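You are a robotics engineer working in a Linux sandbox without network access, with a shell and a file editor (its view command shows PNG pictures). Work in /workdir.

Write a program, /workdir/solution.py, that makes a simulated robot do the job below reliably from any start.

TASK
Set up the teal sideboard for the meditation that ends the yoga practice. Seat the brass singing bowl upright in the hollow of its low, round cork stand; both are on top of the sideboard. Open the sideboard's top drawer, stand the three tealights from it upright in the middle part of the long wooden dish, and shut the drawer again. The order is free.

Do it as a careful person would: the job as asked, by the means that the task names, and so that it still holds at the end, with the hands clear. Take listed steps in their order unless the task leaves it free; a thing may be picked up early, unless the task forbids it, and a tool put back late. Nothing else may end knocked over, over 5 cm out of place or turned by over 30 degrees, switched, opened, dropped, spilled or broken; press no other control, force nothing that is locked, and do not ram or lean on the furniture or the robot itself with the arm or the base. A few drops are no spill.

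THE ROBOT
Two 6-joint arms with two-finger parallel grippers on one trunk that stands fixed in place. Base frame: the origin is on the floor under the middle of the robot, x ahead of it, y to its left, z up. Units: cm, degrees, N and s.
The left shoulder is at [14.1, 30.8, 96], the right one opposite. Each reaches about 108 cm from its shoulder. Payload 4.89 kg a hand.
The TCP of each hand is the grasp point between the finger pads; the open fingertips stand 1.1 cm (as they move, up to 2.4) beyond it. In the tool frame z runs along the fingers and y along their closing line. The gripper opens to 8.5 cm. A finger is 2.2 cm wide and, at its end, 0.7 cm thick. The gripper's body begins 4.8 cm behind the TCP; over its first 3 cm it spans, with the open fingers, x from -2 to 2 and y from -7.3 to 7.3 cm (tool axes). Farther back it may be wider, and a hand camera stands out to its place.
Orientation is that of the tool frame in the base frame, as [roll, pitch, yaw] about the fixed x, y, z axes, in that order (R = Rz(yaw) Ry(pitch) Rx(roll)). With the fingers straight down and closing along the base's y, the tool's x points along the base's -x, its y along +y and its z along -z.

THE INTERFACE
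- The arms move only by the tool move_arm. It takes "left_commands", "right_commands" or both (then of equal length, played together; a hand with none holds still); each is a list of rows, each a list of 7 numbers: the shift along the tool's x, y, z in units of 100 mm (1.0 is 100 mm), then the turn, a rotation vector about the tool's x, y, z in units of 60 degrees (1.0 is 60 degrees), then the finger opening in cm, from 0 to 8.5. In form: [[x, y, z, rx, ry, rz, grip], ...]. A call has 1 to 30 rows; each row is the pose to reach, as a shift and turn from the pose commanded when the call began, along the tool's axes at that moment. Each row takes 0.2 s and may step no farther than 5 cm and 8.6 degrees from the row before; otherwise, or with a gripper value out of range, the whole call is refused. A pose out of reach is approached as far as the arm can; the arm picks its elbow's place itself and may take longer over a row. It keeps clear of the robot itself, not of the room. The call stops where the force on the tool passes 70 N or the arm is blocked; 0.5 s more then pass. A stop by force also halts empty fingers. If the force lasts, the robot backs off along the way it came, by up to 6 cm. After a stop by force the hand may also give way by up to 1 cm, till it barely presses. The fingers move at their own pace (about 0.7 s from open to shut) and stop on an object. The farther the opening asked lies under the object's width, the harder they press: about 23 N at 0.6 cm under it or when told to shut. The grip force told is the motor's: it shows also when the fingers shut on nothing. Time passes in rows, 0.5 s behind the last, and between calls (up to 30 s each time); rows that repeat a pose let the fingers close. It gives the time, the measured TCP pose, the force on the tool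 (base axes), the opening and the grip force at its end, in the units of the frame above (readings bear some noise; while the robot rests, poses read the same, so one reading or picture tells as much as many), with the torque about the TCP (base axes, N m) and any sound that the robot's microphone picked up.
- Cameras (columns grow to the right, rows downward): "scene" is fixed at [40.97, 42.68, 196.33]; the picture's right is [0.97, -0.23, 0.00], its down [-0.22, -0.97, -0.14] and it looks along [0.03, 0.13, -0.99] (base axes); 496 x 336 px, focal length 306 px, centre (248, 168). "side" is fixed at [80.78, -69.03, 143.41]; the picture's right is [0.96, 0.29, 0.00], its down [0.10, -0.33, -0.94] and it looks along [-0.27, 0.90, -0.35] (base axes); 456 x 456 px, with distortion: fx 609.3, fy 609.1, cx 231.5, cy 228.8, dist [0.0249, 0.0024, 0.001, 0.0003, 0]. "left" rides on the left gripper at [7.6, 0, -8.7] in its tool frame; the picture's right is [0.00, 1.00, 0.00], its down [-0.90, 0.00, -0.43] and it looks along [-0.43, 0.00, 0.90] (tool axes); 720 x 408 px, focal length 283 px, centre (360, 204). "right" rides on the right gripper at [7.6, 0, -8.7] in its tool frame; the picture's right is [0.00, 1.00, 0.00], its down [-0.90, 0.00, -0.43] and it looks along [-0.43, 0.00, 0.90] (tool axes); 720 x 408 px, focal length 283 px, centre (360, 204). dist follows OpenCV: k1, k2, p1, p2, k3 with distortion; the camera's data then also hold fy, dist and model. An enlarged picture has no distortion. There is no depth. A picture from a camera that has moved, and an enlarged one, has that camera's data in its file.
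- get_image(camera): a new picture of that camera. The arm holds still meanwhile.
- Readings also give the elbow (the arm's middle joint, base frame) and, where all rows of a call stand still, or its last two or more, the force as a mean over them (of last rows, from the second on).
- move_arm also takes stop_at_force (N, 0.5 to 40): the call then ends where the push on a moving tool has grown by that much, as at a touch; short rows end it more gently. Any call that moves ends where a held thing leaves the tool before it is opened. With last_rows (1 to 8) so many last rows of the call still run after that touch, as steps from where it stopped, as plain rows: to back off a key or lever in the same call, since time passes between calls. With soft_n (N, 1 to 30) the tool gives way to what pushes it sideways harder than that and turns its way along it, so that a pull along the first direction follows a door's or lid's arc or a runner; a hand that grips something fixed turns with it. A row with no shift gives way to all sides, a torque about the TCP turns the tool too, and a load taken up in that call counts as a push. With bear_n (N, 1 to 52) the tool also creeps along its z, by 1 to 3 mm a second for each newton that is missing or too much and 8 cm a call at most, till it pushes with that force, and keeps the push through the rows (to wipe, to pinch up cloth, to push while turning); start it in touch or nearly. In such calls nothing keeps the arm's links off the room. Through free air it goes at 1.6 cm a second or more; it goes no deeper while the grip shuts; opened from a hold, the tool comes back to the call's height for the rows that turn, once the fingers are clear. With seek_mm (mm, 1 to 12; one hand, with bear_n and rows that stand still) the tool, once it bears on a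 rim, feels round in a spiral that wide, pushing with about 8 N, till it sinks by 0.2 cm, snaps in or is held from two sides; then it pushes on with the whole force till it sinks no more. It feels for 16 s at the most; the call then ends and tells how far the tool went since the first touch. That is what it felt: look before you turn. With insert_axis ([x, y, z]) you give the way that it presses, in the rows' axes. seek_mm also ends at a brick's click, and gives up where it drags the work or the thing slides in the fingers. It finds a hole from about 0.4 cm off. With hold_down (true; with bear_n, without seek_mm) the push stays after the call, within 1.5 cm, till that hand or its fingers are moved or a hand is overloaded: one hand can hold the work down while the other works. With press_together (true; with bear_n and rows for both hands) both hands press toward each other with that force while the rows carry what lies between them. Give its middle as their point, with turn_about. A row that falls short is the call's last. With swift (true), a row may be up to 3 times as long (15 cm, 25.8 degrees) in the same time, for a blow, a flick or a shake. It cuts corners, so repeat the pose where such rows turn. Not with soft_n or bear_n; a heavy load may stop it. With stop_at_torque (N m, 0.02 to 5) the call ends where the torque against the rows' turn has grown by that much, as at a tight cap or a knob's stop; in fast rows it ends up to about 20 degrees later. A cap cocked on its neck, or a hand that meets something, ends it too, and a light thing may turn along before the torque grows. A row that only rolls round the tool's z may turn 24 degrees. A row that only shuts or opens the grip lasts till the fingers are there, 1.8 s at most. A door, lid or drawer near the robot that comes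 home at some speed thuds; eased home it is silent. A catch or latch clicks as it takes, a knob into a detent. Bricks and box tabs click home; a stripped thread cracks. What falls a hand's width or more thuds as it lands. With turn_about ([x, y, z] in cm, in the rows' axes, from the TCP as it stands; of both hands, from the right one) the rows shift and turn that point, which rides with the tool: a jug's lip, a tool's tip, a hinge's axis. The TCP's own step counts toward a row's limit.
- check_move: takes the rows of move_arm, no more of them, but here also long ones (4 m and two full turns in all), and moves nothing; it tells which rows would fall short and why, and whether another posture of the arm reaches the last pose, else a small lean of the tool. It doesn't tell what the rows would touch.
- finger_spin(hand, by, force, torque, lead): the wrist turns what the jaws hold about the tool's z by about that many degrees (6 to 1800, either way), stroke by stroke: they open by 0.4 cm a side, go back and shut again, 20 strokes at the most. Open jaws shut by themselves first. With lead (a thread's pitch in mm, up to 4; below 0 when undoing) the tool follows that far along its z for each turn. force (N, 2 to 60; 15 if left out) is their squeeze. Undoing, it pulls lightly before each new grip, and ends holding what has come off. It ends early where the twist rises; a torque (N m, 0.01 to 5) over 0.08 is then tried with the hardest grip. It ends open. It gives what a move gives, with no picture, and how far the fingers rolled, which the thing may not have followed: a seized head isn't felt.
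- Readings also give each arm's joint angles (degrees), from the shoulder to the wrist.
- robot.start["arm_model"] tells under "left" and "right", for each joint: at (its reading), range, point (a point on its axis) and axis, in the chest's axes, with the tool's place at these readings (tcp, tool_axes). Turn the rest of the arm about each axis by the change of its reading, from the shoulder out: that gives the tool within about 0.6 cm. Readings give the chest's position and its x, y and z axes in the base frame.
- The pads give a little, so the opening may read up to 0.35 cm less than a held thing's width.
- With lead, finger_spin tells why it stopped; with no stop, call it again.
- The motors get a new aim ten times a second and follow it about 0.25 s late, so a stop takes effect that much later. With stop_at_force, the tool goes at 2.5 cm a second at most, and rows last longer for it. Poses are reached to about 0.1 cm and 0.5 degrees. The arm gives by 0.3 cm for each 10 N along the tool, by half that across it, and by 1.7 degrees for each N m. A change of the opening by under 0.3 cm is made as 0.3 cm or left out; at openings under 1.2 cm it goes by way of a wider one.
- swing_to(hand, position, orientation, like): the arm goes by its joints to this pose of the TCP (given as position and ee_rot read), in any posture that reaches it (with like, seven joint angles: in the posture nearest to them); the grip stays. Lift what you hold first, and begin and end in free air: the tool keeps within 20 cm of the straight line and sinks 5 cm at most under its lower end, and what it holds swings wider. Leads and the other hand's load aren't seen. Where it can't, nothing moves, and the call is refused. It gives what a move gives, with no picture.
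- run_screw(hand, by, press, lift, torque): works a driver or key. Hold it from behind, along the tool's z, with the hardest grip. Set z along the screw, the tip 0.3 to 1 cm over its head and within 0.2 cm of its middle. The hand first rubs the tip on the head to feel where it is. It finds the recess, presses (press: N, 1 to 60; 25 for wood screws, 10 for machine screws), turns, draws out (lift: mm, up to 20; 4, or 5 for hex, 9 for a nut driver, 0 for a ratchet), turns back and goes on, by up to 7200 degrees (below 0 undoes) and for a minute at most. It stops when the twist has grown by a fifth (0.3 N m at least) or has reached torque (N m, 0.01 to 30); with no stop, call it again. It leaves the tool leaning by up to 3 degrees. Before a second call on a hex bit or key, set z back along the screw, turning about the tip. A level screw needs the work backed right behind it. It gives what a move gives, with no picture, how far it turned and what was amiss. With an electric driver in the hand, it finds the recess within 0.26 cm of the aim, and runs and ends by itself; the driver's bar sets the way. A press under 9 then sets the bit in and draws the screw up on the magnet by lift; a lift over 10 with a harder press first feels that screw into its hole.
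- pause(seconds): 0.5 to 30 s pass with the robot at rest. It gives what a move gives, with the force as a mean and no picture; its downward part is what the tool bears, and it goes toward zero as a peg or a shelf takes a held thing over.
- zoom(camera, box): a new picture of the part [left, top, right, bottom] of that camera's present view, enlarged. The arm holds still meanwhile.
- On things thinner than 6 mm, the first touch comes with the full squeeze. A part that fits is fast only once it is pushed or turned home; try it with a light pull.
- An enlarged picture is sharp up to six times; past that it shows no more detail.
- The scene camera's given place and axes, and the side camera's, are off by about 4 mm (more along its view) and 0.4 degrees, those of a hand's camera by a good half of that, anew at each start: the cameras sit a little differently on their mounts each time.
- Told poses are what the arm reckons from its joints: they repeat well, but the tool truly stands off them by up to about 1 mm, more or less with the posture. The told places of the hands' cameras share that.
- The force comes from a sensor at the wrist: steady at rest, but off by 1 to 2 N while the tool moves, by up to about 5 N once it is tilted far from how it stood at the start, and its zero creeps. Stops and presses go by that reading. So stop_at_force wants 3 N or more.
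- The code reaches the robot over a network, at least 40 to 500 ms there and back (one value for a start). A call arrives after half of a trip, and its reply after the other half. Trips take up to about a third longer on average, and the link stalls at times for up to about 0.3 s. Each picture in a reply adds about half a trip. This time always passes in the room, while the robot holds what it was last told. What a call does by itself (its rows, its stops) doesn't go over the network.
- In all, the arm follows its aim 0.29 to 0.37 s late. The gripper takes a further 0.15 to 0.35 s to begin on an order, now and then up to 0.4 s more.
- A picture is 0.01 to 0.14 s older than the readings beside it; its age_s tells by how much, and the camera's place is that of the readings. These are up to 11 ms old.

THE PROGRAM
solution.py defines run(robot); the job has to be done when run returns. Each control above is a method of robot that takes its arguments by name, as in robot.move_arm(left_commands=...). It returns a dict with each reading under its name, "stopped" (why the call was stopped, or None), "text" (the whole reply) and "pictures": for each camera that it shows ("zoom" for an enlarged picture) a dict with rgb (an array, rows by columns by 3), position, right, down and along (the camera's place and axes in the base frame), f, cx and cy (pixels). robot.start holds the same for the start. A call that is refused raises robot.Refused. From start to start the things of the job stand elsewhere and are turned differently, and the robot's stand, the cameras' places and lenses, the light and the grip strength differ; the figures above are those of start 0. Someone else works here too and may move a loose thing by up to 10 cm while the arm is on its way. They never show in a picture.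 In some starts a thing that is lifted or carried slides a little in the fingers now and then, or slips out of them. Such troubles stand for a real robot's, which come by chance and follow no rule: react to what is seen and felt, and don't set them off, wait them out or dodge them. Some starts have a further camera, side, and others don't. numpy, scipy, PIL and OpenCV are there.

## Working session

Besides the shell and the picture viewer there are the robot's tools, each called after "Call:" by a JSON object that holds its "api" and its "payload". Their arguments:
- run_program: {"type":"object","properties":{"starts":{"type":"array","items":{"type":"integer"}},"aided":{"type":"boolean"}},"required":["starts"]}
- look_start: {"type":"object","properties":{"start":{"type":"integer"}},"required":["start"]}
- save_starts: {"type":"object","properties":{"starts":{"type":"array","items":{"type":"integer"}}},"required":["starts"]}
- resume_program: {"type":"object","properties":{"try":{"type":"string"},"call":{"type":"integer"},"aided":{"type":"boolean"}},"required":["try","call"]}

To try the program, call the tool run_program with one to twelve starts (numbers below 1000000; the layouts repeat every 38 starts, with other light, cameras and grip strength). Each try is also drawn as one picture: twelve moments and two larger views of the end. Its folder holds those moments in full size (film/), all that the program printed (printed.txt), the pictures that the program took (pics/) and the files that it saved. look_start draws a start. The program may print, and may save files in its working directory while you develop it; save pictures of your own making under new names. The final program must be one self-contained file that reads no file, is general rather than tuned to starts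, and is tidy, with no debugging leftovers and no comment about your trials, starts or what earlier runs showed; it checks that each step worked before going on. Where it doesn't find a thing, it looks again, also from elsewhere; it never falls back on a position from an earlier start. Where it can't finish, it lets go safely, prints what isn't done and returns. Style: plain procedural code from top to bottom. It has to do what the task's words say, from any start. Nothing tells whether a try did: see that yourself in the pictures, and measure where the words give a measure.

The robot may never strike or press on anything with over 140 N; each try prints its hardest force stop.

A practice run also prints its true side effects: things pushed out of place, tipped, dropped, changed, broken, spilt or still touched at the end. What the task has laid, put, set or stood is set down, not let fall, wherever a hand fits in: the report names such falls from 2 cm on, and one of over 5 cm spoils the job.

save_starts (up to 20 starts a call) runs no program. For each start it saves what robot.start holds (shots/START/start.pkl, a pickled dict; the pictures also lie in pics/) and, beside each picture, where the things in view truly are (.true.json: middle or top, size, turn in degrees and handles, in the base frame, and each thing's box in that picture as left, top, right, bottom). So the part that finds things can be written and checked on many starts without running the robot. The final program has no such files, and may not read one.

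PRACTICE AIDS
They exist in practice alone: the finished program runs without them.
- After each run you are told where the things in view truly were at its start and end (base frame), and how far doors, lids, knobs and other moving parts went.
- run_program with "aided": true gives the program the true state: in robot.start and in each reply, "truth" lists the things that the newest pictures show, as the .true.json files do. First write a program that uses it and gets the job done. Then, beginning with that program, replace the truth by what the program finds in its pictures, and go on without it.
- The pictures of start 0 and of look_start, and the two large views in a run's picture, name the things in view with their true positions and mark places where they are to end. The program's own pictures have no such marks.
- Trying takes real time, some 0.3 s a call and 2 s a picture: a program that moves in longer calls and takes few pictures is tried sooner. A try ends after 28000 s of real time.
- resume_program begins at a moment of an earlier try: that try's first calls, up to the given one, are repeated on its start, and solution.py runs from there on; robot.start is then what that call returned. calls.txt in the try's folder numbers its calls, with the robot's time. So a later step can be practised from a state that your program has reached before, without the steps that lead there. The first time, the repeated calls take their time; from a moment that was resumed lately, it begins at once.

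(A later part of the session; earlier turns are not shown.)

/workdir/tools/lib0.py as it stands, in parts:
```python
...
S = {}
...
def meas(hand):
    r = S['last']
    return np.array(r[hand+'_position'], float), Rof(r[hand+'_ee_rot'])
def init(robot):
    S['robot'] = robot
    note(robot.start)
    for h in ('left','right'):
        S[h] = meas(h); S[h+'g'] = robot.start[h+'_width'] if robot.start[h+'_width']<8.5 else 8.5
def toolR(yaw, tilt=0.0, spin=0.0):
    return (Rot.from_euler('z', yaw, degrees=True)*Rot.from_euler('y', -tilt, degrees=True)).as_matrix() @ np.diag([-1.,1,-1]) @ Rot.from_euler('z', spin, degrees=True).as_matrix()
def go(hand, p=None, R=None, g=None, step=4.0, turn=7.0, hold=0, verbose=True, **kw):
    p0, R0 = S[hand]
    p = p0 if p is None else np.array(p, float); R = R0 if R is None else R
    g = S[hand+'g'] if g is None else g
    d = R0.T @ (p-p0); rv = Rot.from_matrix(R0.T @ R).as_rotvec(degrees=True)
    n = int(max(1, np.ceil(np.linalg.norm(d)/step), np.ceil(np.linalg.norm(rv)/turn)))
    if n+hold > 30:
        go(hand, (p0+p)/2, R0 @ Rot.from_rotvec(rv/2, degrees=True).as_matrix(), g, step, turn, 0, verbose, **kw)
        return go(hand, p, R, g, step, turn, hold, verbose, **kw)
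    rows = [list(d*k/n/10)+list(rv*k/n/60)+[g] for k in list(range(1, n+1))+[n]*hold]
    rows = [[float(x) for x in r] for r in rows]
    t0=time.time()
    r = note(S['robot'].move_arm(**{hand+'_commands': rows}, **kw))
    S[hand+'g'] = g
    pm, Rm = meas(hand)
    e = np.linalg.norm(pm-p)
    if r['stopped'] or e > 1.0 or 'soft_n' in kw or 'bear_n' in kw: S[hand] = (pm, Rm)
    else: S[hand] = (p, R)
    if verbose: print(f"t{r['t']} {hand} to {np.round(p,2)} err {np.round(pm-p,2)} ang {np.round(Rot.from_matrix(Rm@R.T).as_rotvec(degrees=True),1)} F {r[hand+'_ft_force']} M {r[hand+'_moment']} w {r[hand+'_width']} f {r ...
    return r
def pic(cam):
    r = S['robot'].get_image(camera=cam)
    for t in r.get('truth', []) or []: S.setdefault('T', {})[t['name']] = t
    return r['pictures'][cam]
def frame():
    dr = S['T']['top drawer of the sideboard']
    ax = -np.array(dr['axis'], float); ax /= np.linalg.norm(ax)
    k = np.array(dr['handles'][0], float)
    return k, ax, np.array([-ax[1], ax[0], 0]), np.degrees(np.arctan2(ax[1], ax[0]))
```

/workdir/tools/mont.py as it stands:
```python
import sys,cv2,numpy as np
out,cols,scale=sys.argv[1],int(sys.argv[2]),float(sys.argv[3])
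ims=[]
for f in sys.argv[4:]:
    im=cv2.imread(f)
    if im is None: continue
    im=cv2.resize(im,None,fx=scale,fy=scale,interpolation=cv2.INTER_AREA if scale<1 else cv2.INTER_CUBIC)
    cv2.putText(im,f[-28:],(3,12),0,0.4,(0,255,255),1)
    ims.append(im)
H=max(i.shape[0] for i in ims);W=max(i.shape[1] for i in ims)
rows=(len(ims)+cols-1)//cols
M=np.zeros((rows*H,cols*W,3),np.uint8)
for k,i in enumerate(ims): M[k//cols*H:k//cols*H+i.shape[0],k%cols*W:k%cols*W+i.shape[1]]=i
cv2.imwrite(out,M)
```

View /workdir/view/m.png

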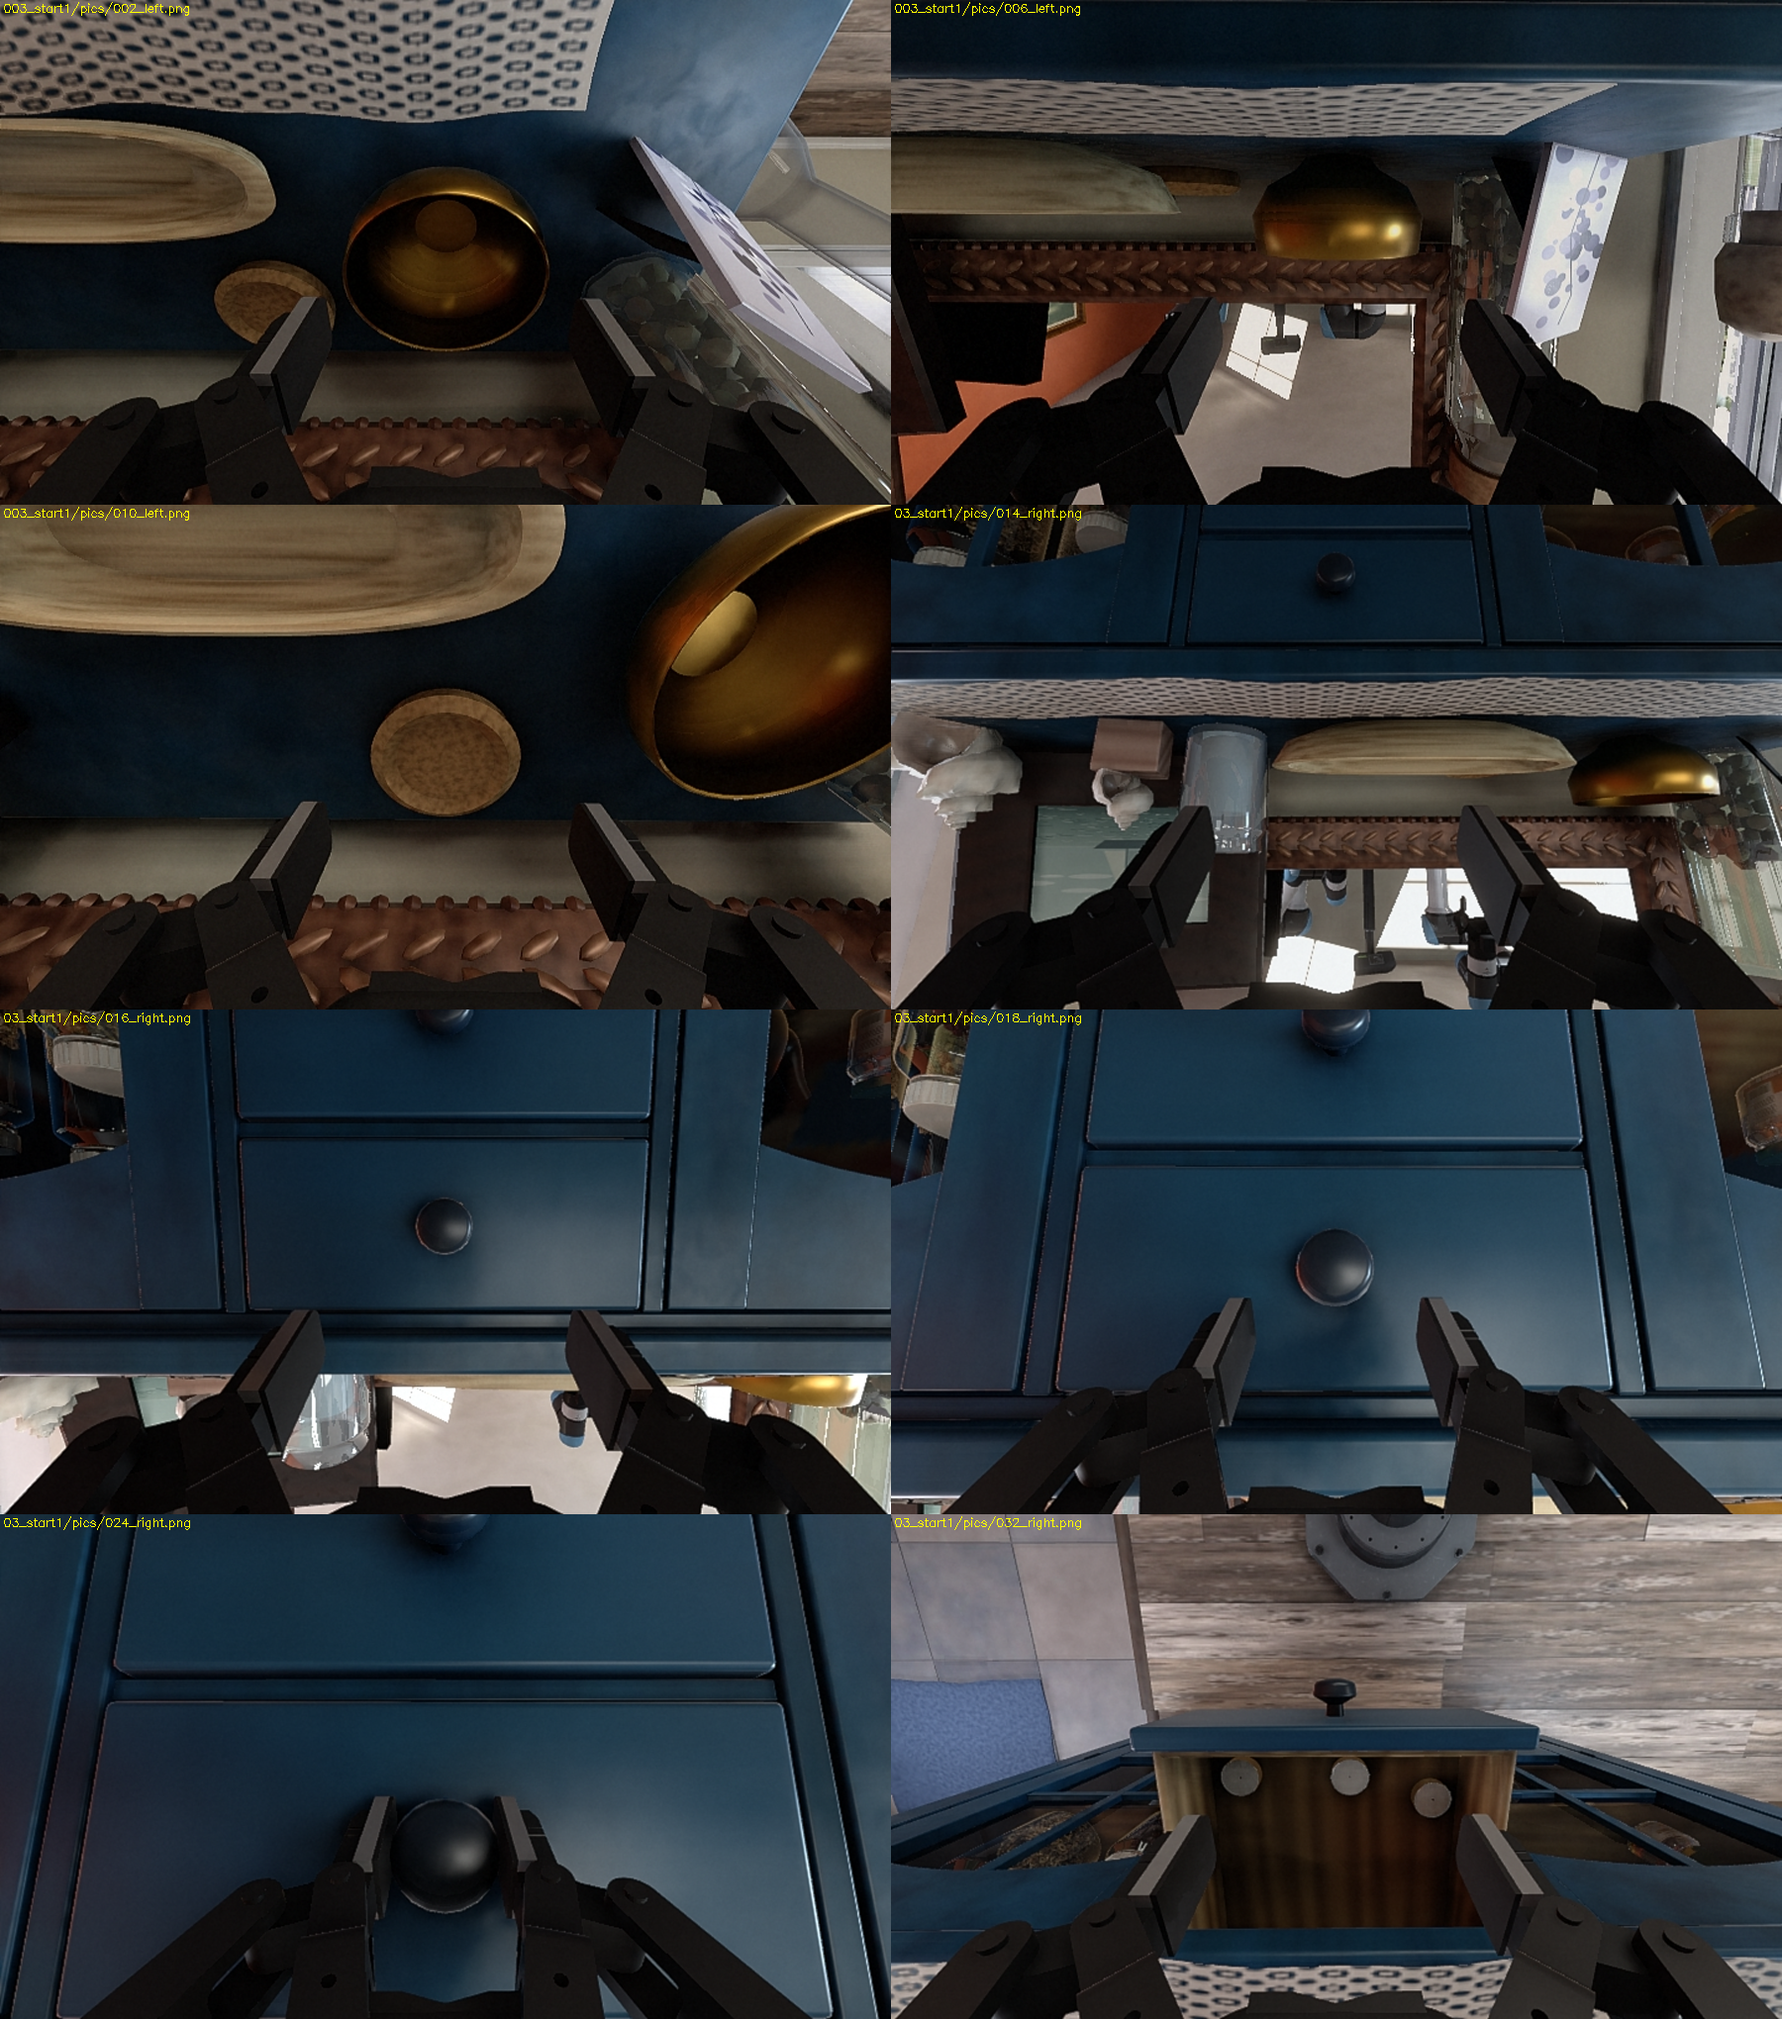

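```bash
cd /workdir; cat > tools/cam.py <<'E'
import json,cv2,numpy as np
def load(f):
    f=f.replace('.png','')
    c=json.load(open(f+'.json'))
    for k in('position','right','down','along'): c[k]=np.array(c[k],float)
    c['rgb']=cv2.imread(f+'.png')[...,::-1].copy()
    return c
def proj(c,P):
    d=np.asarray(P,float)-c['position']; z=d@c['along']
    return np.stack([c['cx']+c['f']*(d@c['right'])/z,c['cy']+c['f']*(d@c['down'])/z],-1)
def ray(c,px):
    px=np.asarray(px,float)
    return c['along']+((px[...,:1]-c['cx'])*c['right']+(px[...,1:]-c['cy'])*c['down'])/c['f']
def hit(c,px,axis,val):
    d=ray(c,px); return c['position']+d*((val-c['position'][axis])/d[...,axis])[...,None]
def planeview(c,o,a,b,ra,rb,res):
    A,B=np.meshgrid(np.arange(ra[0],ra[1],res),np.arange(rb[0],rb[1],res))
    P=np.array(o)+A[...,None]*np.array(a)+B[...,None]*np.array(b)
    q=proj(c,P).astype(np.float32)-0.5
    im=cv2.remap(c['rgb'],q[...,0],q[...,1],cv2.INTER_CUBIC)
    return im
def grid(im,ra,rb,res,step=1,gam=0.6):
    im=(255*(im/255.)**gam).astype(np.uint8)[...,::-1].copy()
    o=im.copy()
    for x in np.arange(np.ceil(ra[0]),ra[1],step):
        X=int(round((x-ra[0])/res)); cv2.line(o,(X,0),(X,im.shape[0]),(0,255,0),1); cv2.putText(im,'%g'%x,(X+1,10),0,0.35,(0,255,255),1)
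    for y in np.arange(np.ceil(rb[0]),rb[1],step):
        Y=int(round((y-rb[0])/res)); cv2.line(o,(0,Y),(im.shape[1],Y),(0,255,0),1); cv2.putText(im,'%g'%y,(0,Y-1),0,0.35,(0,255,255),1)
    return cv2.addWeighted(im,0.8,o,0.2,0)
E
python3 - <<'E'
import sys; sys.path.insert(0,'tools')
from cam import *
R='runs/003_start1/pics/'
c=load(R+'006_left'); print(c['position'])
im=cv2.resize((255*(c['rgb'][100:230,270:450]/255.)**0.5).astype(np.uint8),None,fx=5,fy=5,interpolation=cv2.INTER_CUBIC)[...,::-1].copy()
t=np.linspace(0,2*np.pi,120)
for r,z in[(3.2,0),(5.6,1.4),(7.2,3.3),(7.7,5.5),(7.2,8.4)]:
    P=np.stack([79+r*np.cos(t),26+r*np.sin(t),90.5+z+0*t],-1)
    for q in (proj(c,P)-[270,100])*5: cv2.circle(im,(int(q[0]),int(q[1])),1,(0,255,0),-1)
c=load(R+'032_right'); print(c['position'])
a=grid(planeview(c,[0,0,86.3],[0,1,0],[1,0,0],(-32,2),(40,64),0.0375),(-32,2),(40,64),0.0375)
M=np.zeros((650,900+a.shape[1],3),np.uint8); M[:,:900]=im; M[:a.shape[0],900:]=a
cv2.imwrite('view/m.png',M)
c=load(R+'016_right')
def tri(l):
    A=np.zeros((3,3));b=np.zeros(3)
    for n,px in l:
        c=load(R+n);d=ray(c,np.array(px)/1.25);d/=np.linalg.norm(d);Q=np.eye(3)-np.outer(d,d);A+=Q;b+=Q@c['position']
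    return np.round(np.linalg.solve(A,b),2)
print('front corners',tri([('016_right',(243,131)),('018_right',(194,158)),('024_right',(108,190))]),tri([('016_right',(656,132)),('018_right',(702,159)),('024_right',(792,191))]))
print('top corners',tri([('016_right',(250,303)),('018_right',(167,385)),('014_right',(299,139))]),tri([('016_right',(646,303)),('018_right',(729,386)),('014_right',(598,139))]))
print('knob',tri([('016_right',(448,218)),('018_right',(448,260)),('024_right',(448,345)),('014_right',(448,69))]))
E
```

```text
[46.24 26.01 95.56]
[ 41.31 -15.06 109.88]
front corners [ 61.34 -29.23  73.84] [61.37 -1.02 73.78]
top corners [ 61.45 -29.36  85.85] [61.43 -1.02 85.77]
knob [ 59.31 -15.19  79.78]
```

View /workdir/view/m.png

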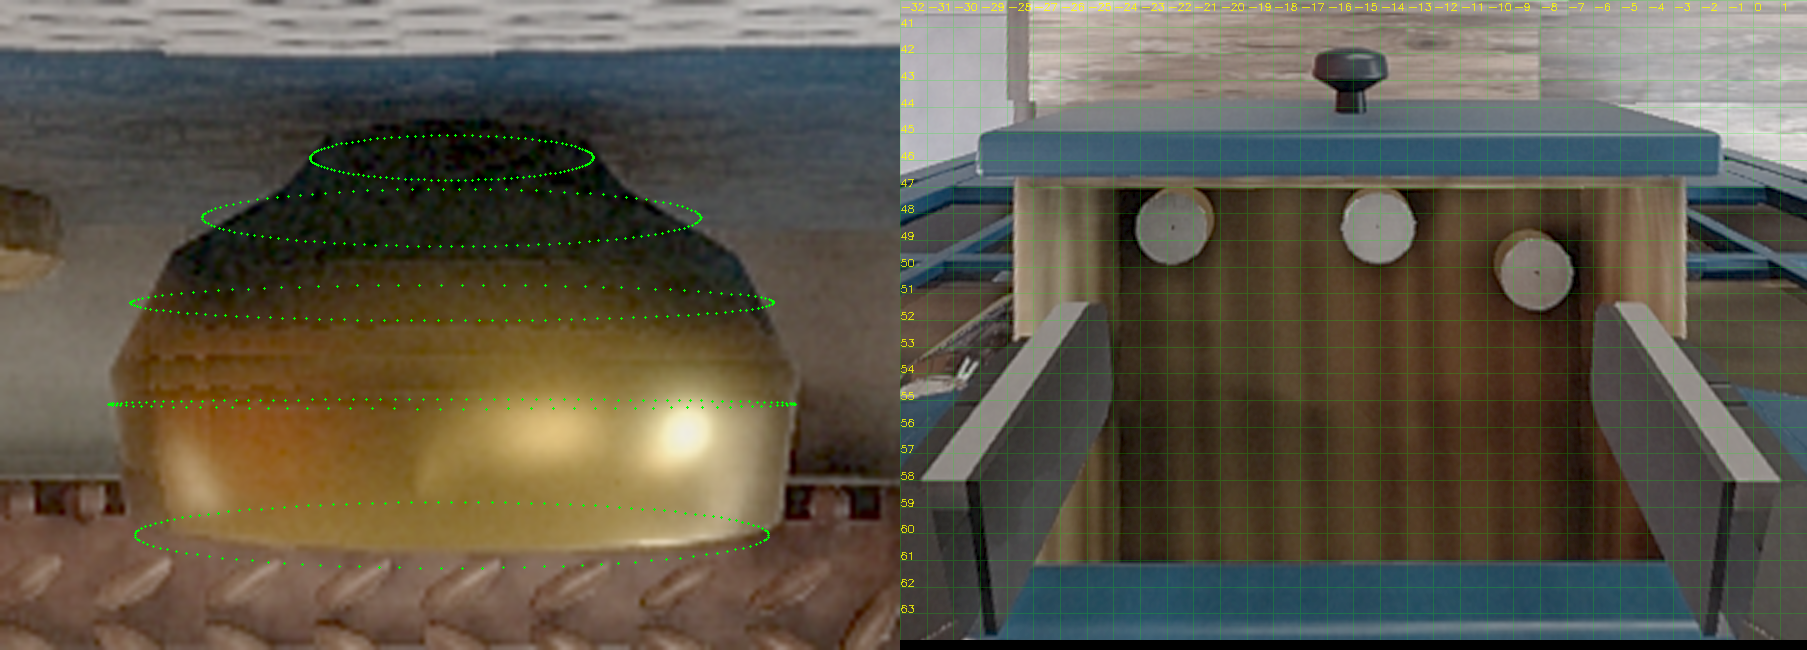

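```bash
cd /workdir; cat tools/lib0.py > solution.py; cat >> solution.py <<'E'

def run(robot):
    init(robot)
    k, u, v, yaw = frame()
    Z = np.array([0,0,1.])
    h='left'
    go(h, k - 16*u + 25*Z, toolR(yaw, 35), verbose=False)
    R = toolR(yaw, 35)
    go(h, k - 6*R[:,2], R, g=6, verbose=False)
    go(h, k - 0.5*u, R, stop_at_force=6, verbose=False)
    go(h, g=0)
    r = go(h, k - 25.5*u, step=2, stop_at_force=12); print([l for l in r['text'].split('\n') if 'reach' in l or 'sound' in l or 'stop' in l])
    go(h, g=6, verbose=False)
    go(h, S[h][0]-6*R[:,2], verbose=False)
    go(h, S[h][0]+20*Z, g=8.5, verbose=False)
    go(h, k - 12*u + 20*Z, toolR(yaw, -25), verbose=False); pic(h)
    go(h, k - 12*u + 20*Z+11*v, toolR(yaw, -25), verbose=False); pic(h)
    go(h, k - 12*u + 20*Z, toolR(yaw-90, 0), g=0, verbose=False); pic(h)
    go(h, k - 8*u + 15*Z, toolR(yaw-90, 0), g=0, verbose=False)
    go(h, k - 8*u - 1*Z, verbose=False)
    go(h, k - 8*u - 5*Z, stop_at_force=3, step=0.2)
    go(h, k - 8*u + 1*Z, toolR(yaw-90, 30), verbose=False)
    go(h, k - 8*u + 1*Z - 9*v, verbose=False)
    go(h, k - 8*u + 1*Z - 13*v, stop_at_force=3, step=0.2); pic(h)
    go(h, k - 8*u + 1*Z, verbose=False)
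    go(h, k - 8*u + 25*Z, verbose=False)
    b = np.array(S['T']['singing bowl']['centre']); s = np.array(S['T']['bowl ring']['top'])
    for phi, tilt, depth in ((0,0,3.0),(60,30,3.0),(90,40,2.5)):
        b = np.array(S['T']['singing bowl']['centre'])
        rad = -u*np.cos(np.radians(phi)) - v*np.sin(np.radians(phi))
        R = toolR(yaw+phi-90, tilt)
        R = R if phi==0 else toolR(yaw+phi-90, tilt)
        if phi: R = toolR(yaw+90-phi, tilt); rad = -u*np.cos(np.radians(phi)) + v*np.sin(np.radians(phi)); R = toolR(yaw-phi+90, tilt); R = toolR(yaw+phi-90, tilt); rad = -u*np.cos(np.radians(phi)) - v*np.sin(np.radians(phi))
        tip = np.array([b[0], b[1], 98.7-depth]) + 7.45*rad
        p = tip - 2.4*R[:,2]
        go(h, p + 14*Z, R, g=3.5, verbose=False)
        if tilt > 35:
            go(h, p + 14*Z, toolR(yaw+phi-90, tilt, -179), verbose=True)
            R = S[h][1]
        go(h, p + 5*Z, verbose=False)
        go(h, p, stop_at_force=5); pic(h)
        go(h, g=0); pic(h); print(S['T']['singing bowl'])
        go(h, p + 3*Z, step=0.7); pic(h); print(S['T']['singing bowl'])
        r = robot.pause(seconds=3); pic(h); print(r['left_ft_force'], r['left_moment'], S['T']['singing bowl'])
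        pic('side')
        go(h, p - 1*Z, step=0.2, stop_at_force=4); pic(h); print(S['T']['singing bowl'])
        go(h, g=3.5, verbose=False)
        go(h, p + 14*Z, verbose=False); pic('scene'); print(S['T']['singing bowl'])
E
```

```text
(no output)
```

Call:
{"api": "run_program", "payload": {"starts": [1], "aided": true}}

```text
start 1: the program crashed; ended at 1337 s after 1000 calls; force stops 0; side effects: none; picture: runs/004_start1/film.png
truly, at the start (base frame, cm): singing bowl middle [79.0, 26.0, 94.7], turned -90.0 degrees; bowl ring top [88.8, 8.2, 91.3], turned 111.0 degrees; top drawer of the sideboard middle [73.1, -15.0, 78.3], slid to 0.0 (shut 0.0, open 24.0); long dish top [73.2, -4.5, 91.3], turned -90.0 degrees; lace runner middle [64.8, -17.3, 90.5], its own corners [[60.4, 36.9, 90.6], [59.9, -71.0, 90.6], [68.4, -71.5, 90.6], [68.8, 36.5, 90.6]], 100% lying open; long wooden dish middle [73.2, -4.5, 93.0], turned -90.0 degrees
truly, at the end (base frame, cm): singing bowl middle [79.0, 26.0, 94.7], turned -90.0 degrees; bowl ring top [88.8, 8.2, 91.3], turned 111.0 degrees; top drawer of the sideboard middle [49.1, -15.0, 78.3], slid to 24.0 (shut 0.0, open 24.0); tealight middle [46.6, -5.0, 75.3], turned 141.0 degrees; long dish top [73.2, -4.5, 91.3], turned -90.0 degrees; tealight middle [44.1, -13.5, 75.3], turned 176.0 degrees; tealight middle [44.1, -24.6, 75.3], turned 71.0 degrees; lace runner middle [64.8, -17.3, 90.5], its own corners [[60.4, 36.9, 90.6], [59.9, -71.0, 90.6], [68.4, -71.5, 90.6], [68.8, 36.5, 90.6]], 100% lying open; long wooden dish middle [73.2, -4.5, 93.0], turned -90.0 degrees; candle glass middle [76.2, -29.2, 98.0], turned -90.0 degrees; pale blue candle middle [76.2, -29.2, 96.6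], turned -90.0 degrees; round white shell middle [72.0, -39.8, 99.9], turned -165.0 degrees; small wooden plinth middle [72.5, -39.2, 93.6], turned -100.0 degrees
truly, parts that move: top drawer of the sideboard slides from 0 (shut) to 240 (open) mm: 0 at the start, 0 to 240 on the way, 240 at the end; second drawer of the sideboard slides from 0 (shut) to 240 (open) mm: 0 at the start, 0 to 0 on the way, 0 at the end; middle drawer of the sideboard slides from 0 (shut) to 240 (open) mm: 0 at the start, 0 to 0 on the way, 0 at the end
)} err {np.round(pm-p,2)} ang {np.round(Rot.from_matrix(Rm@R.T).as_rotvec(degrees=True),1)} F {r[hand+'_ft_force']} M {r[hand+'_moment']} w {r[hand+'_width']} f {r[hand+'_finger_force']} stop {r['stopped']} pics {list(r.get('pictures',{}))}")
                                            ^^^^^^^^^^^^^^^
    return array2string(a, max_line_width, precision, suppress_small, ' ', "")
    return _array2string(a, options, separator, prefix)
    return f(self, *args, **kwargs)
    format_function = _get_format_function(data, **options)
    return formatdict['float']()
           ~~~~~~~~~~~~~~~~~~~^^
    'float': lambda: FloatingFormat(
                     ~~~~~~~~~~~~~~^
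        data, precision, floatmode, suppress, sign, legacy=legacy),
        ^^^^^^^^^^^^^^^^^^^^^^^^^^^^^^^^^^^^^^^^^^^^^^^^^^^^^^^^^^
    self.fillFormat(data)
    ~~~~~~~~~~~~~~~^^^^^^
    max_val = np.max(abs_non_zero)
    return _wrapreduction(a, np.maximum, 'max', axis, None, out,
                          keepdims=keepdims, initial=initial, where=where)
RecursionError: maximum recursion depth exceeded
```

```bash
cd /workdir; head -14 runs/004_start1/printed.txt | cut -c1-300; sed -n 20,32p runs/004_start1/calls.txt
python3 - <<'E'
s=open('tools/lib0.py').read()
s=s.replace("""        go(hand, (p0+p)/2, R0 @ Rot.from_rotvec(rv/2, degrees=True).as_matrix(), g, step, turn, 0, verbose, **kw)
""","""        r = go(hand, (p0+p)/2, R0 @ Rot.from_rotvec(rv/2, degrees=True).as_matrix(), g, step, turn, 0, verbose, **kw)
        if r['stopped'] or 'reach' in r['text']: return r
""")
s=s.replace("""    if verbose: print(""","""    if 'reach' in r['text']: print([l for l in r['text'].split('\\n') if 'reach' in l])
    if verbose: print(""").replace(" pics {list(r.get('pictures',{}))}","")
open('tools/lib0.py','w').write(s)
E
```

```text
t10.5 left to [ 58.7 -15.   80. ] err [ 0.01 -0.03 -0.03] ang [-0.2 -0.1 -0.3] F [0.9, -6.8, -0.6] M [0.59, 0.13, 0.54] w 3.69 f 41.1 stop None pics []
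t21.5 left to [ 33.7 -15.   80. ] err [ 0.91 -0.01  0.05] ang [-0.2 -0.1 -0.1] F [2.1, -2.1, 0.3] M [-0.01, 0.11, -0.31] w 3.69 f 41.7 stop stopped in row 13 (left hand): the force on the tool changed by as much as was asked; the commanded pose now lies on the row's line, as far along as the tool go
["stopped in row 13 (left hand): the force on the tool changed by as much as was asked; the commanded pose now lies on the row's line, as far along as the tool got"]
t36.3 left to [ 40.69 -15.08  99.02] err [-1.5  -0.01  3.43] ang [0. 0. 0.] F [-0.3, -0.8, -1.0] M [0.13, -0.04, 0.01] w 0.0 f 34.0 stop None pics []
t37.6 left to [ 40.69 -15.08  99.02] err [-1.5  -0.01  3.43] ang [0. 0. 0.] F [-0.3, -0.7, -1.2] M [0.12, -0.03, 0.02] w 0.0 f 33.7 stop None pics []
t38.9 left to [ 40.69 -15.08  99.02] err [-1.5  -0.01  3.43] ang [0. 0. 0.] F [0.0, -0.6, -1.2] M [0.1, -0.01, 0.02] w 0.0 f 33.9 stop None pics []
t40.2 left to [ 40.69 -15.08  99.02] err [-1.5  -0.01  3.43] ang [0. 0. 0.] F [-0.1, -0.5, -0.9] M [0.09, -0.01, 0.01] w 0.0 f 33.4 stop None pics []
t41.6 left to [ 40.69 -15.08  99.02] err [-1.5  -0.01  3.43] ang [0. 0. 0.] F [-0.1, -0.6, -1.3] M [0.1, -0.02, 0.01] w 0.0 f 33.9 stop None pics []
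t42.9 left to [ 40.69 -15.08  99.02] err [-1.5  -0.01  3.43] ang [0. 0. 0.] F [-0.2, -1.0, -0.9] M [0.15, -0.03, 0.02] w 0.0 f 33.2 stop None pics []
t44.2 left to [ 40.69 -15.08  99.02] err [-1.5  -0.01  3.43] ang [0. 0. 0.] F [0.0, -0.4, -1.1] M [0.07, 0.0, 0.01] w 0.0 f 34.4 stop None pics []
t45.5 left to [ 40.69 -15.08  99.02] err [-1.5  -0.01  3.43] ang [0. 0. 0.] F [0.1, -0.8, -0.9] M [0.13, 0.01, 0.02] w 0.0 f 33.8 stop None pics []
t46.9 left to [ 40.69 -15.08  99.02] err [-1.5  -0.01  3.43] ang [0. 0. 0.] F [-0.3, -0.9, -0.9] M [0.15, -0.03, 0.02] w 0.0 f 33.8 stop None pics []
t48.2 left to [ 40.69 -15.08  99.02] err [-1.5  -0.01  3.43] ang [0. 0. 0.] F [-0.2, -0.7, -1.0] M [0.12, -0.03, 0.02] w 0.0 f 33.6 stop None pics []
t49.5 left to [ 40.69 -15.08  99.02] err [-1.5  -0.01  3.43] ang [0. 0. 0.] F [-0.5, -0.7, -1.3] M [0.12, -0.08, 0.01] w 0.0 f 33.4 stop None pics []
20 40.2 s move_arm
21 41.6 s move_arm
22 42.9 s move_arm
23 44.2 s move_arm
24 45.5 s move_arm
25 46.9 s move_arm
26 48.2 s move_arm
27 49.5 s move_arm
28 50.9 s move_arm
29 52.2 s move_arm
30 53.5 s move_arm
31 54.8 s move_arm
32 56.3 s move_arm
```

```bash
cd /workdir; python3 - <<'E'
s=open('solution.py').read()
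body=s[s.index('def run(robot):'):]
body=body.replace("    h='left'\n","    h='left'\n    go('right',[35,-62,125])\n")
open('solution.py','w').write(open('tools/lib0.py').read()+'\n'+body)
E
```

```text
(no output)
```

Call:
{"api": "run_program", "payload": {"starts": [1], "aided": true}}

```text
start 1: the program ran to its end; ended at 144 s after 73 calls; force stops 0; side effects: none; picture: runs/005_start1/film.png
truly, at the start (base frame, cm): singing bowl middle [79.0, 26.0, 94.7], turned -90.0 degrees; bowl ring top [88.8, 8.2, 91.3], turned 111.0 degrees; top drawer of the sideboard middle [73.1, -15.0, 78.3], slid to 0.0 (shut 0.0, open 24.0); long dish top [73.2, -4.5, 91.3], turned -90.0 degrees; lace runner middle [64.8, -17.3, 90.5], its own corners [[60.4, 36.9, 90.6], [59.9, -71.0, 90.6], [68.4, -71.5, 90.6], [68.8, 36.5, 90.6]], 100% lying open; long wooden dish middle [73.2, -4.5, 93.0], turned -90.0 degrees
truly, at the end (base frame, cm): singing bowl middle [78.4, 27.6, 94.7], turned -81.0 degrees; bowl ring top [88.8, 8.2, 91.3], turned 111.0 degrees; top drawer of the sideboard middle [49.1, -15.0, 78.3], slid to 24.0 (shut 0.0, open 24.0); tealight middle [46.6, -5.0, 75.3], turned 141.0 degrees; long dish top [73.2, -4.5, 91.3], turned -90.0 degrees; tealight middle [44.1, -13.5, 75.3], turned 176.0 degrees; tealight middle [44.1, -24.6, 75.3], turned 71.0 degrees; cork bowl stand middle [88.8, 8.2, 91.5], turned 111.0 degrees; ink flower tile middle [76.6, 44.5, 98.7], turned -122.0 degrees; tall glass jar middle [87.5, 46.0, 107.7], turned -90.0 degrees; long wooden dish middle [73.2, -4.5, 93.0], turned -90.0 degrees; lace runner middle [64.8, -17.3, 90.5], its own corners [[60.4, 36.9, 90.6], [59.9, -71.0, 90.6], [68.4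, -71.5, 90.6], [68.8, 36.5, 90.6]], 100% lying open
truly, parts that move: top drawer of the sideboard slides from 0 (shut) to 240 (open) mm: 0 at the start, 0 to 240 on the way, 240 at the end; second drawer of the sideboard slides from 0 (shut) to 240 (open) mm: 0 at the start, 0 to 0 on the way, 0 at the end; middle drawer of the sideboard slides from 0 (shut) to 240 (open) mm: 0 at the start, 0 to 0 on the way, 0 at the end; right glass door of the sideboard turns from 0 (shut) to 105 (open) degrees: 0 at the start, 0 to 0 on the way, 0 at the end
]}
[1.6, -1.6, -4.9] [-0.1, 0.5, 0.0] {'name': 'singing bowl', 'centre': [78.5, 26.5, 97.9], 'size': [15.6, 15.2, 8.4], 'yaw': -82.0, 'tilt': 2, 'foot_top_z': [93.3, 102.5]}
t106.3 left to [74.54 20.15 96.78] err [0.06 0.04 0.93] ang [-0.2  0.1  0.2] F [1.4, -2.4, -3.9] M [-0.06, 0.38, 0.03] w 0.44 f 39.4 stop stopped in row 18 (left hand): the force on the tool changed by as much as was asked; the commanded pose now lies on the row's line, as far along as the tool got
{'name': 'singing bowl', 'centre': [78.5, 26.6, 94.8], 'size': [15.6, 15.2, 8.4], 'yaw': -82.0, 'tilt': 2, 'foot_top_z': [90.2, 99.5]}
{'name': 'singing bowl', 'centre': [78.6, 26.7, 94.7], 'size': [15.6, 15.2, 8.4], 'yaw': -82.0, 'tilt': 0, 'foot_top_z': [90.5, 98.9]}
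['left hand out of reach, approached as far as the arm can: row 25 (row 25: joint 6 at its end (1 is at the shoulder); short by 0.1 cm and 4.0 degrees)']
t118.5 left to [ 77.06  19.25 112.04] err [-0.11  0.05 -0.04] ang [ 6.8 -0.1 -8.3] F [1.2, -0.9, -0.8] M [0.17, 0.1, 0.06] w 3.48 f 0.1 stop None
t123.0 left to [77.06 19.25 98.04] err [-0.01  0.03 -0.06] ang [0.  0.1 0. ] F [0.9, -1.8, -0.2] M [0.27, 0.14, 0.15] w 3.48 f 0.1 stop None
t126.1 left to [77.06 19.25 98.04] err [ 0.01 -0.01 -0.08] ang [-0.7  0.2  0.1] F [1.8, -1.9, -0.6] M [-0.21, 0.25, 0.12] w 0.55 f 40.5 stop None
{'name': 'singing bowl', 'centre': [78.3, 26.9, 95.7], 'size': [15.6, 15.2, 8.4], 'yaw': -80.0, 'tilt': 8, 'foot_top_z': [90.1, 101.3]}
t129.3 left to [ 77.06  19.25 101.04] err [ 0.04  0.   -0.04] ang [-0.3 -0.   0. ] F [1.5, -1.7, -7.4] M [-0.19, 0.16, 0.15] w 0.55 f 40.8 stop None
{'name': 'singing bowl', 'centre': [78.3, 26.9, 98.8], 'size': [15.6, 15.2, 8.4], 'yaw': -80.0, 'tilt': 9, 'foot_top_z': [93.1, 104.4]}
[1.8, -1.3, -7.2] [-0.24, 0.21, 0.11] {'name': 'singing bowl', 'centre': [78.3, 26.9, 98.8], 'size': [15.6, 15.2, 8.4], 'yaw': -80.0, 'tilt': 9, 'foot_top_z': [93.1, 104.4]}
t139.8 left to [77.06 19.25 97.04] err [-0.05 -0.01  0.25] ang [-0.1  0.   0. ] F [0.3, -1.8, -3.9] M [-0.12, 0.23, 0.15] w 0.55 f 41.1 stop stopped in row 21 (left hand): the force on the tool changed by as much as was asked; the commanded pose now lies on the row's line, as far along as the tool got
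{'name': 'singing bowl', 'centre': [78.3, 26.9, 95.1], 'size': [15.6, 15.2, 8.4], 'yaw': -80.0, 'tilt': 9, 'foot_top_z': [89.3, 100.9]}
{'name': 'singing bowl', 'centre': [78.4, 27.6, 94.7], 'size': [15.6, 15.2, 8.4], 'yaw': -81.0, 'tilt': 0, 'foot_top_z': [90.5, 98.9]}
```

```bash
cd /workdir; cut -c1-200 runs/005_start1/printed.txt | sed "s/'name': 'singing bowl', //; s/'size'.*'yaw'/yaw/"
```

```text
t3.0 right to [ 35. -62. 125.] err [ 0.   -0.01 -0.02] ang [ 0.3 -0.1  0.1] F [0.2, 0.4, 0.5] M [-0.1, 0.02, -0.02] w 8.51 f 0.1 stop None
t13.6 left to [ 58.7 -15.   80. ] err [ 0.   -0.05  0.04] ang [-0.2  0.1 -0.2] F [1.5, -6.2, -0.2] M [0.44, 0.24, 0.46] w 3.69 f 41.3 stop None
t24.6 left to [ 33.7 -15.   80. ] err [ 0.98 -0.01  0.04] ang [-0.3 -0.2 -0. ] F [2.6, -1.7, -0.4] M [0.32, 0.2, 0.1] w 3.69 f 41.5 stop stopped in row 13 (left hand): the force on the tool changed by
["stopped in row 13 (left hand): the force on the tool changed by as much as was asked; the commanded pose now lies on the row's line, as far along as the tool got"]
['left hand out of reach, approached as far as the arm can: row 5 (row 5: the arm would meet the other arm; short by 3.9 cm and 0.0 degrees)']
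t45.5 left to [ 51.2 -15.   75. ] err [-0.02 -0.04  1.77] ang [-0.2  0.  -0.2] F [-0.3, -0.7, -0.3] M [0.1, -0.07, 0.0] w 0.0 f 31.7 stop stopped in row 14 (left hand): the force on the tool changed b
t52.1 left to [ 51.2 -28.   81. ] err [0.03 2.1  0.01] ang [-0.   0.1  0.1] F [1.6, -1.3, 2.3] M [0.39, 0.18, -0.12] w 0.0 f 31.8 stop stopped in row 12 (left hand): the force on the tool changed by a
t64.1 left to [71.55 26.   98.1 ] err [-0.06  0.01  0.09] ang [ 0.2 -0.2 -0. ] F [0.0, -0.7, -0.3] M [0.11, 0.0, -0.01] w 3.48 f 0.1 stop None
t67.1 left to [71.55 26.   98.1 ] err [-0.12  0.06  0.03] ang [0.2 0.6 0. ] F [-0.9, -0.2, -0.3] M [0.05, 0.32, 0.0] w 0.29 f 37.8 stop None
{'centre': [78.9, 26.0, 95.2], yaw: -90.0, 'tilt': 4, 'foot_top_z': [90.4, 99.9]}
t70.4 left to [ 71.55  26.   101.1 ] err [-0.12  0.04  0.02] ang [ 0.2  0.  -0. ] F [-0.3, -0.8, -6.4] M [0.14, 0.44, 0.0] w 0.29 f 37.1 stop None
{'centre': [78.9, 26.0, 98.2], yaw: -90.0, 'tilt': 4, 'foot_top_z': [93.4, 103.0]}
[-0.1, -0.5, -6.5] [0.09, 0.45, -0.01] {'centre': [78.9, 26.0, 98.2], yaw: -90.0, 'tilt': 4, 'foot_top_z': [93.4, 103.0]}
t80.2 left to [71.55 26.   97.1 ] err [-0.11  0.01  0.71] ang [ 0.2  0.  -0. ] F [-0.7, -0.8, -4.5] M [0.11, 0.32, -0.01] w 0.29 f 37.5 stop stopped in row 19 (left hand): the force on the tool change
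{'centre': [79.0, 26.0, 94.9], yaw: -90.0, 'tilt': 5, 'foot_top_z': [90.1, 99.7]}
{'centre': [79.3, 26.0, 94.7], yaw: -90.0, 'tilt': 0, 'foot_top_z': [90.5, 98.9]}
t91.8 left to [74.54 20.15 97.78] err [0.04 0.   0.07] ang [-0.4 -0.1  0.2] F [2.0, -1.4, 0.9] M [0.23, 0.3, 0.0] w 3.48 f 0.1 stop None
t94.2 left to [74.54 20.15 97.78] err [ 0.05  0.   -0.03] ang [-0.8  0.2  0.2] F [1.9, -2.1, 0.3] M [0.1, 0.51, 0.03] w 0.44 f 39.8 stop None
{'centre': [78.5, 26.5, 94.8], yaw: -82.0, 'tilt': 2, 'foot_top_z': [90.2, 99.4]}
t96.6 left to [ 74.54  20.15 100.78] err [0.08 0.03 0.03] ang [-0.2  0.2  0.3] F [1.5, -1.5, -5.0] M [-0.12, 0.49, -0.02] w 0.47 f 39.4 stop None
{'centre': [78.5, 26.5, 97.9], yaw: -82.0, 'tilt': 2, 'foot_top_z': [93.3, 102.5]}
[1.6, -1.6, -4.9] [-0.1, 0.5, 0.0] {'centre': [78.5, 26.5, 97.9], yaw: -82.0, 'tilt': 2, 'foot_top_z': [93.3, 102.5]}
t106.3 left to [74.54 20.15 96.78] err [0.06 0.04 0.93] ang [-0.2  0.1  0.2] F [1.4, -2.4, -3.9] M [-0.06, 0.38, 0.03] w 0.44 f 39.4 stop stopped in row 18 (left hand): the force on the tool changed b
{'centre': [78.5, 26.6, 94.8], yaw: -82.0, 'tilt': 2, 'foot_top_z': [90.2, 99.5]}
{'centre': [78.6, 26.7, 94.7], yaw: -82.0, 'tilt': 0, 'foot_top_z': [90.5, 98.9]}
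['left hand out of reach, approached as far as the arm can: row 25 (row 25: joint 6 at its end (1 is at the shoulder); short by 0.1 cm and 4.0 degrees)']
t118.5 left to [ 77.06  19.25 112.04] err [-0.11  0.05 -0.04] ang [ 6.8 -0.1 -8.3] F [1.2, -0.9, -0.8] M [0.17, 0.1, 0.06] w 3.48 f 0.1 stop None
t123.0 left to [77.06 19.25 98.04] err [-0.01  0.03 -0.06] ang [0.  0.1 0. ] F [0.9, -1.8, -0.2] M [0.27, 0.14, 0.15] w 3.48 f 0.1 stop None
t126.1 left to [77.06 19.25 98.04] err [ 0.01 -0.01 -0.08] ang [-0.7  0.2  0.1] F [1.8, -1.9, -0.6] M [-0.21, 0.25, 0.12] w 0.55 f 40.5 stop None
{'centre': [78.3, 26.9, 95.7], yaw: -80.0, 'tilt': 8, 'foot_top_z': [90.1, 101.3]}
t129.3 left to [ 77.06  19.25 101.04] err [ 0.04  0.   -0.04] ang [-0.3 -0.   0. ] F [1.5, -1.7, -7.4] M [-0.19, 0.16, 0.15] w 0.55 f 40.8 stop None
{'centre': [78.3, 26.9, 98.8], yaw: -80.0, 'tilt': 9, 'foot_top_z': [93.1, 104.4]}
[1.8, -1.3, -7.2] [-0.24, 0.21, 0.11] {'centre': [78.3, 26.9, 98.8], yaw: -80.0, 'tilt': 9, 'foot_top_z': [93.1, 104.4]}
t139.8 left to [77.06 19.25 97.04] err [-0.05 -0.01  0.25] ang [-0.1  0.   0. ] F [0.3, -1.8, -3.9] M [-0.12, 0.23, 0.15] w 0.55 f 41.1 stop stopped in row 21 (left hand): the force on the tool change
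{'centre': [78.3, 26.9, 95.1], yaw: -80.0, 'tilt': 9, 'foot_top_z': [89.3, 100.9]}
{'centre': [78.4, 27.6, 94.7], yaw: -81.0, 'tilt': 0, 'foot_top_z': [90.5, 98.9]}
```

```bash
cd /workdir; R=runs/005_start1/pics; ls $R | grep png | tr '\n' ' '; python3 tools/mont.py view/m.png 3 1.3 $(ls $R/*side.png | tail -3); L=($(ls $R/*left.png)); python3 tools/mont.py view/m2.png 2 1 ${L[1]} ${L[3]} ${L[4]} ${L[7]} ${L[12]} ${L[17]}
```

```text
000_left.png 000_right.png 000_scene.png 000_side.png 015_left.png 017_left.png 020_left.png 029_left.png 036_left.png 039_left.png 041_left.png 044_left.png 045_side.png 048_left.png 051_scene.png 056_left.png 058_left.png 060_left.png 063_left.png 064_side.png 067_left.png 070_scene.png 076_left.png 079_left.png 081_left.png 084_left.png 085_side.png 087_left.png 091_scene.png 
```

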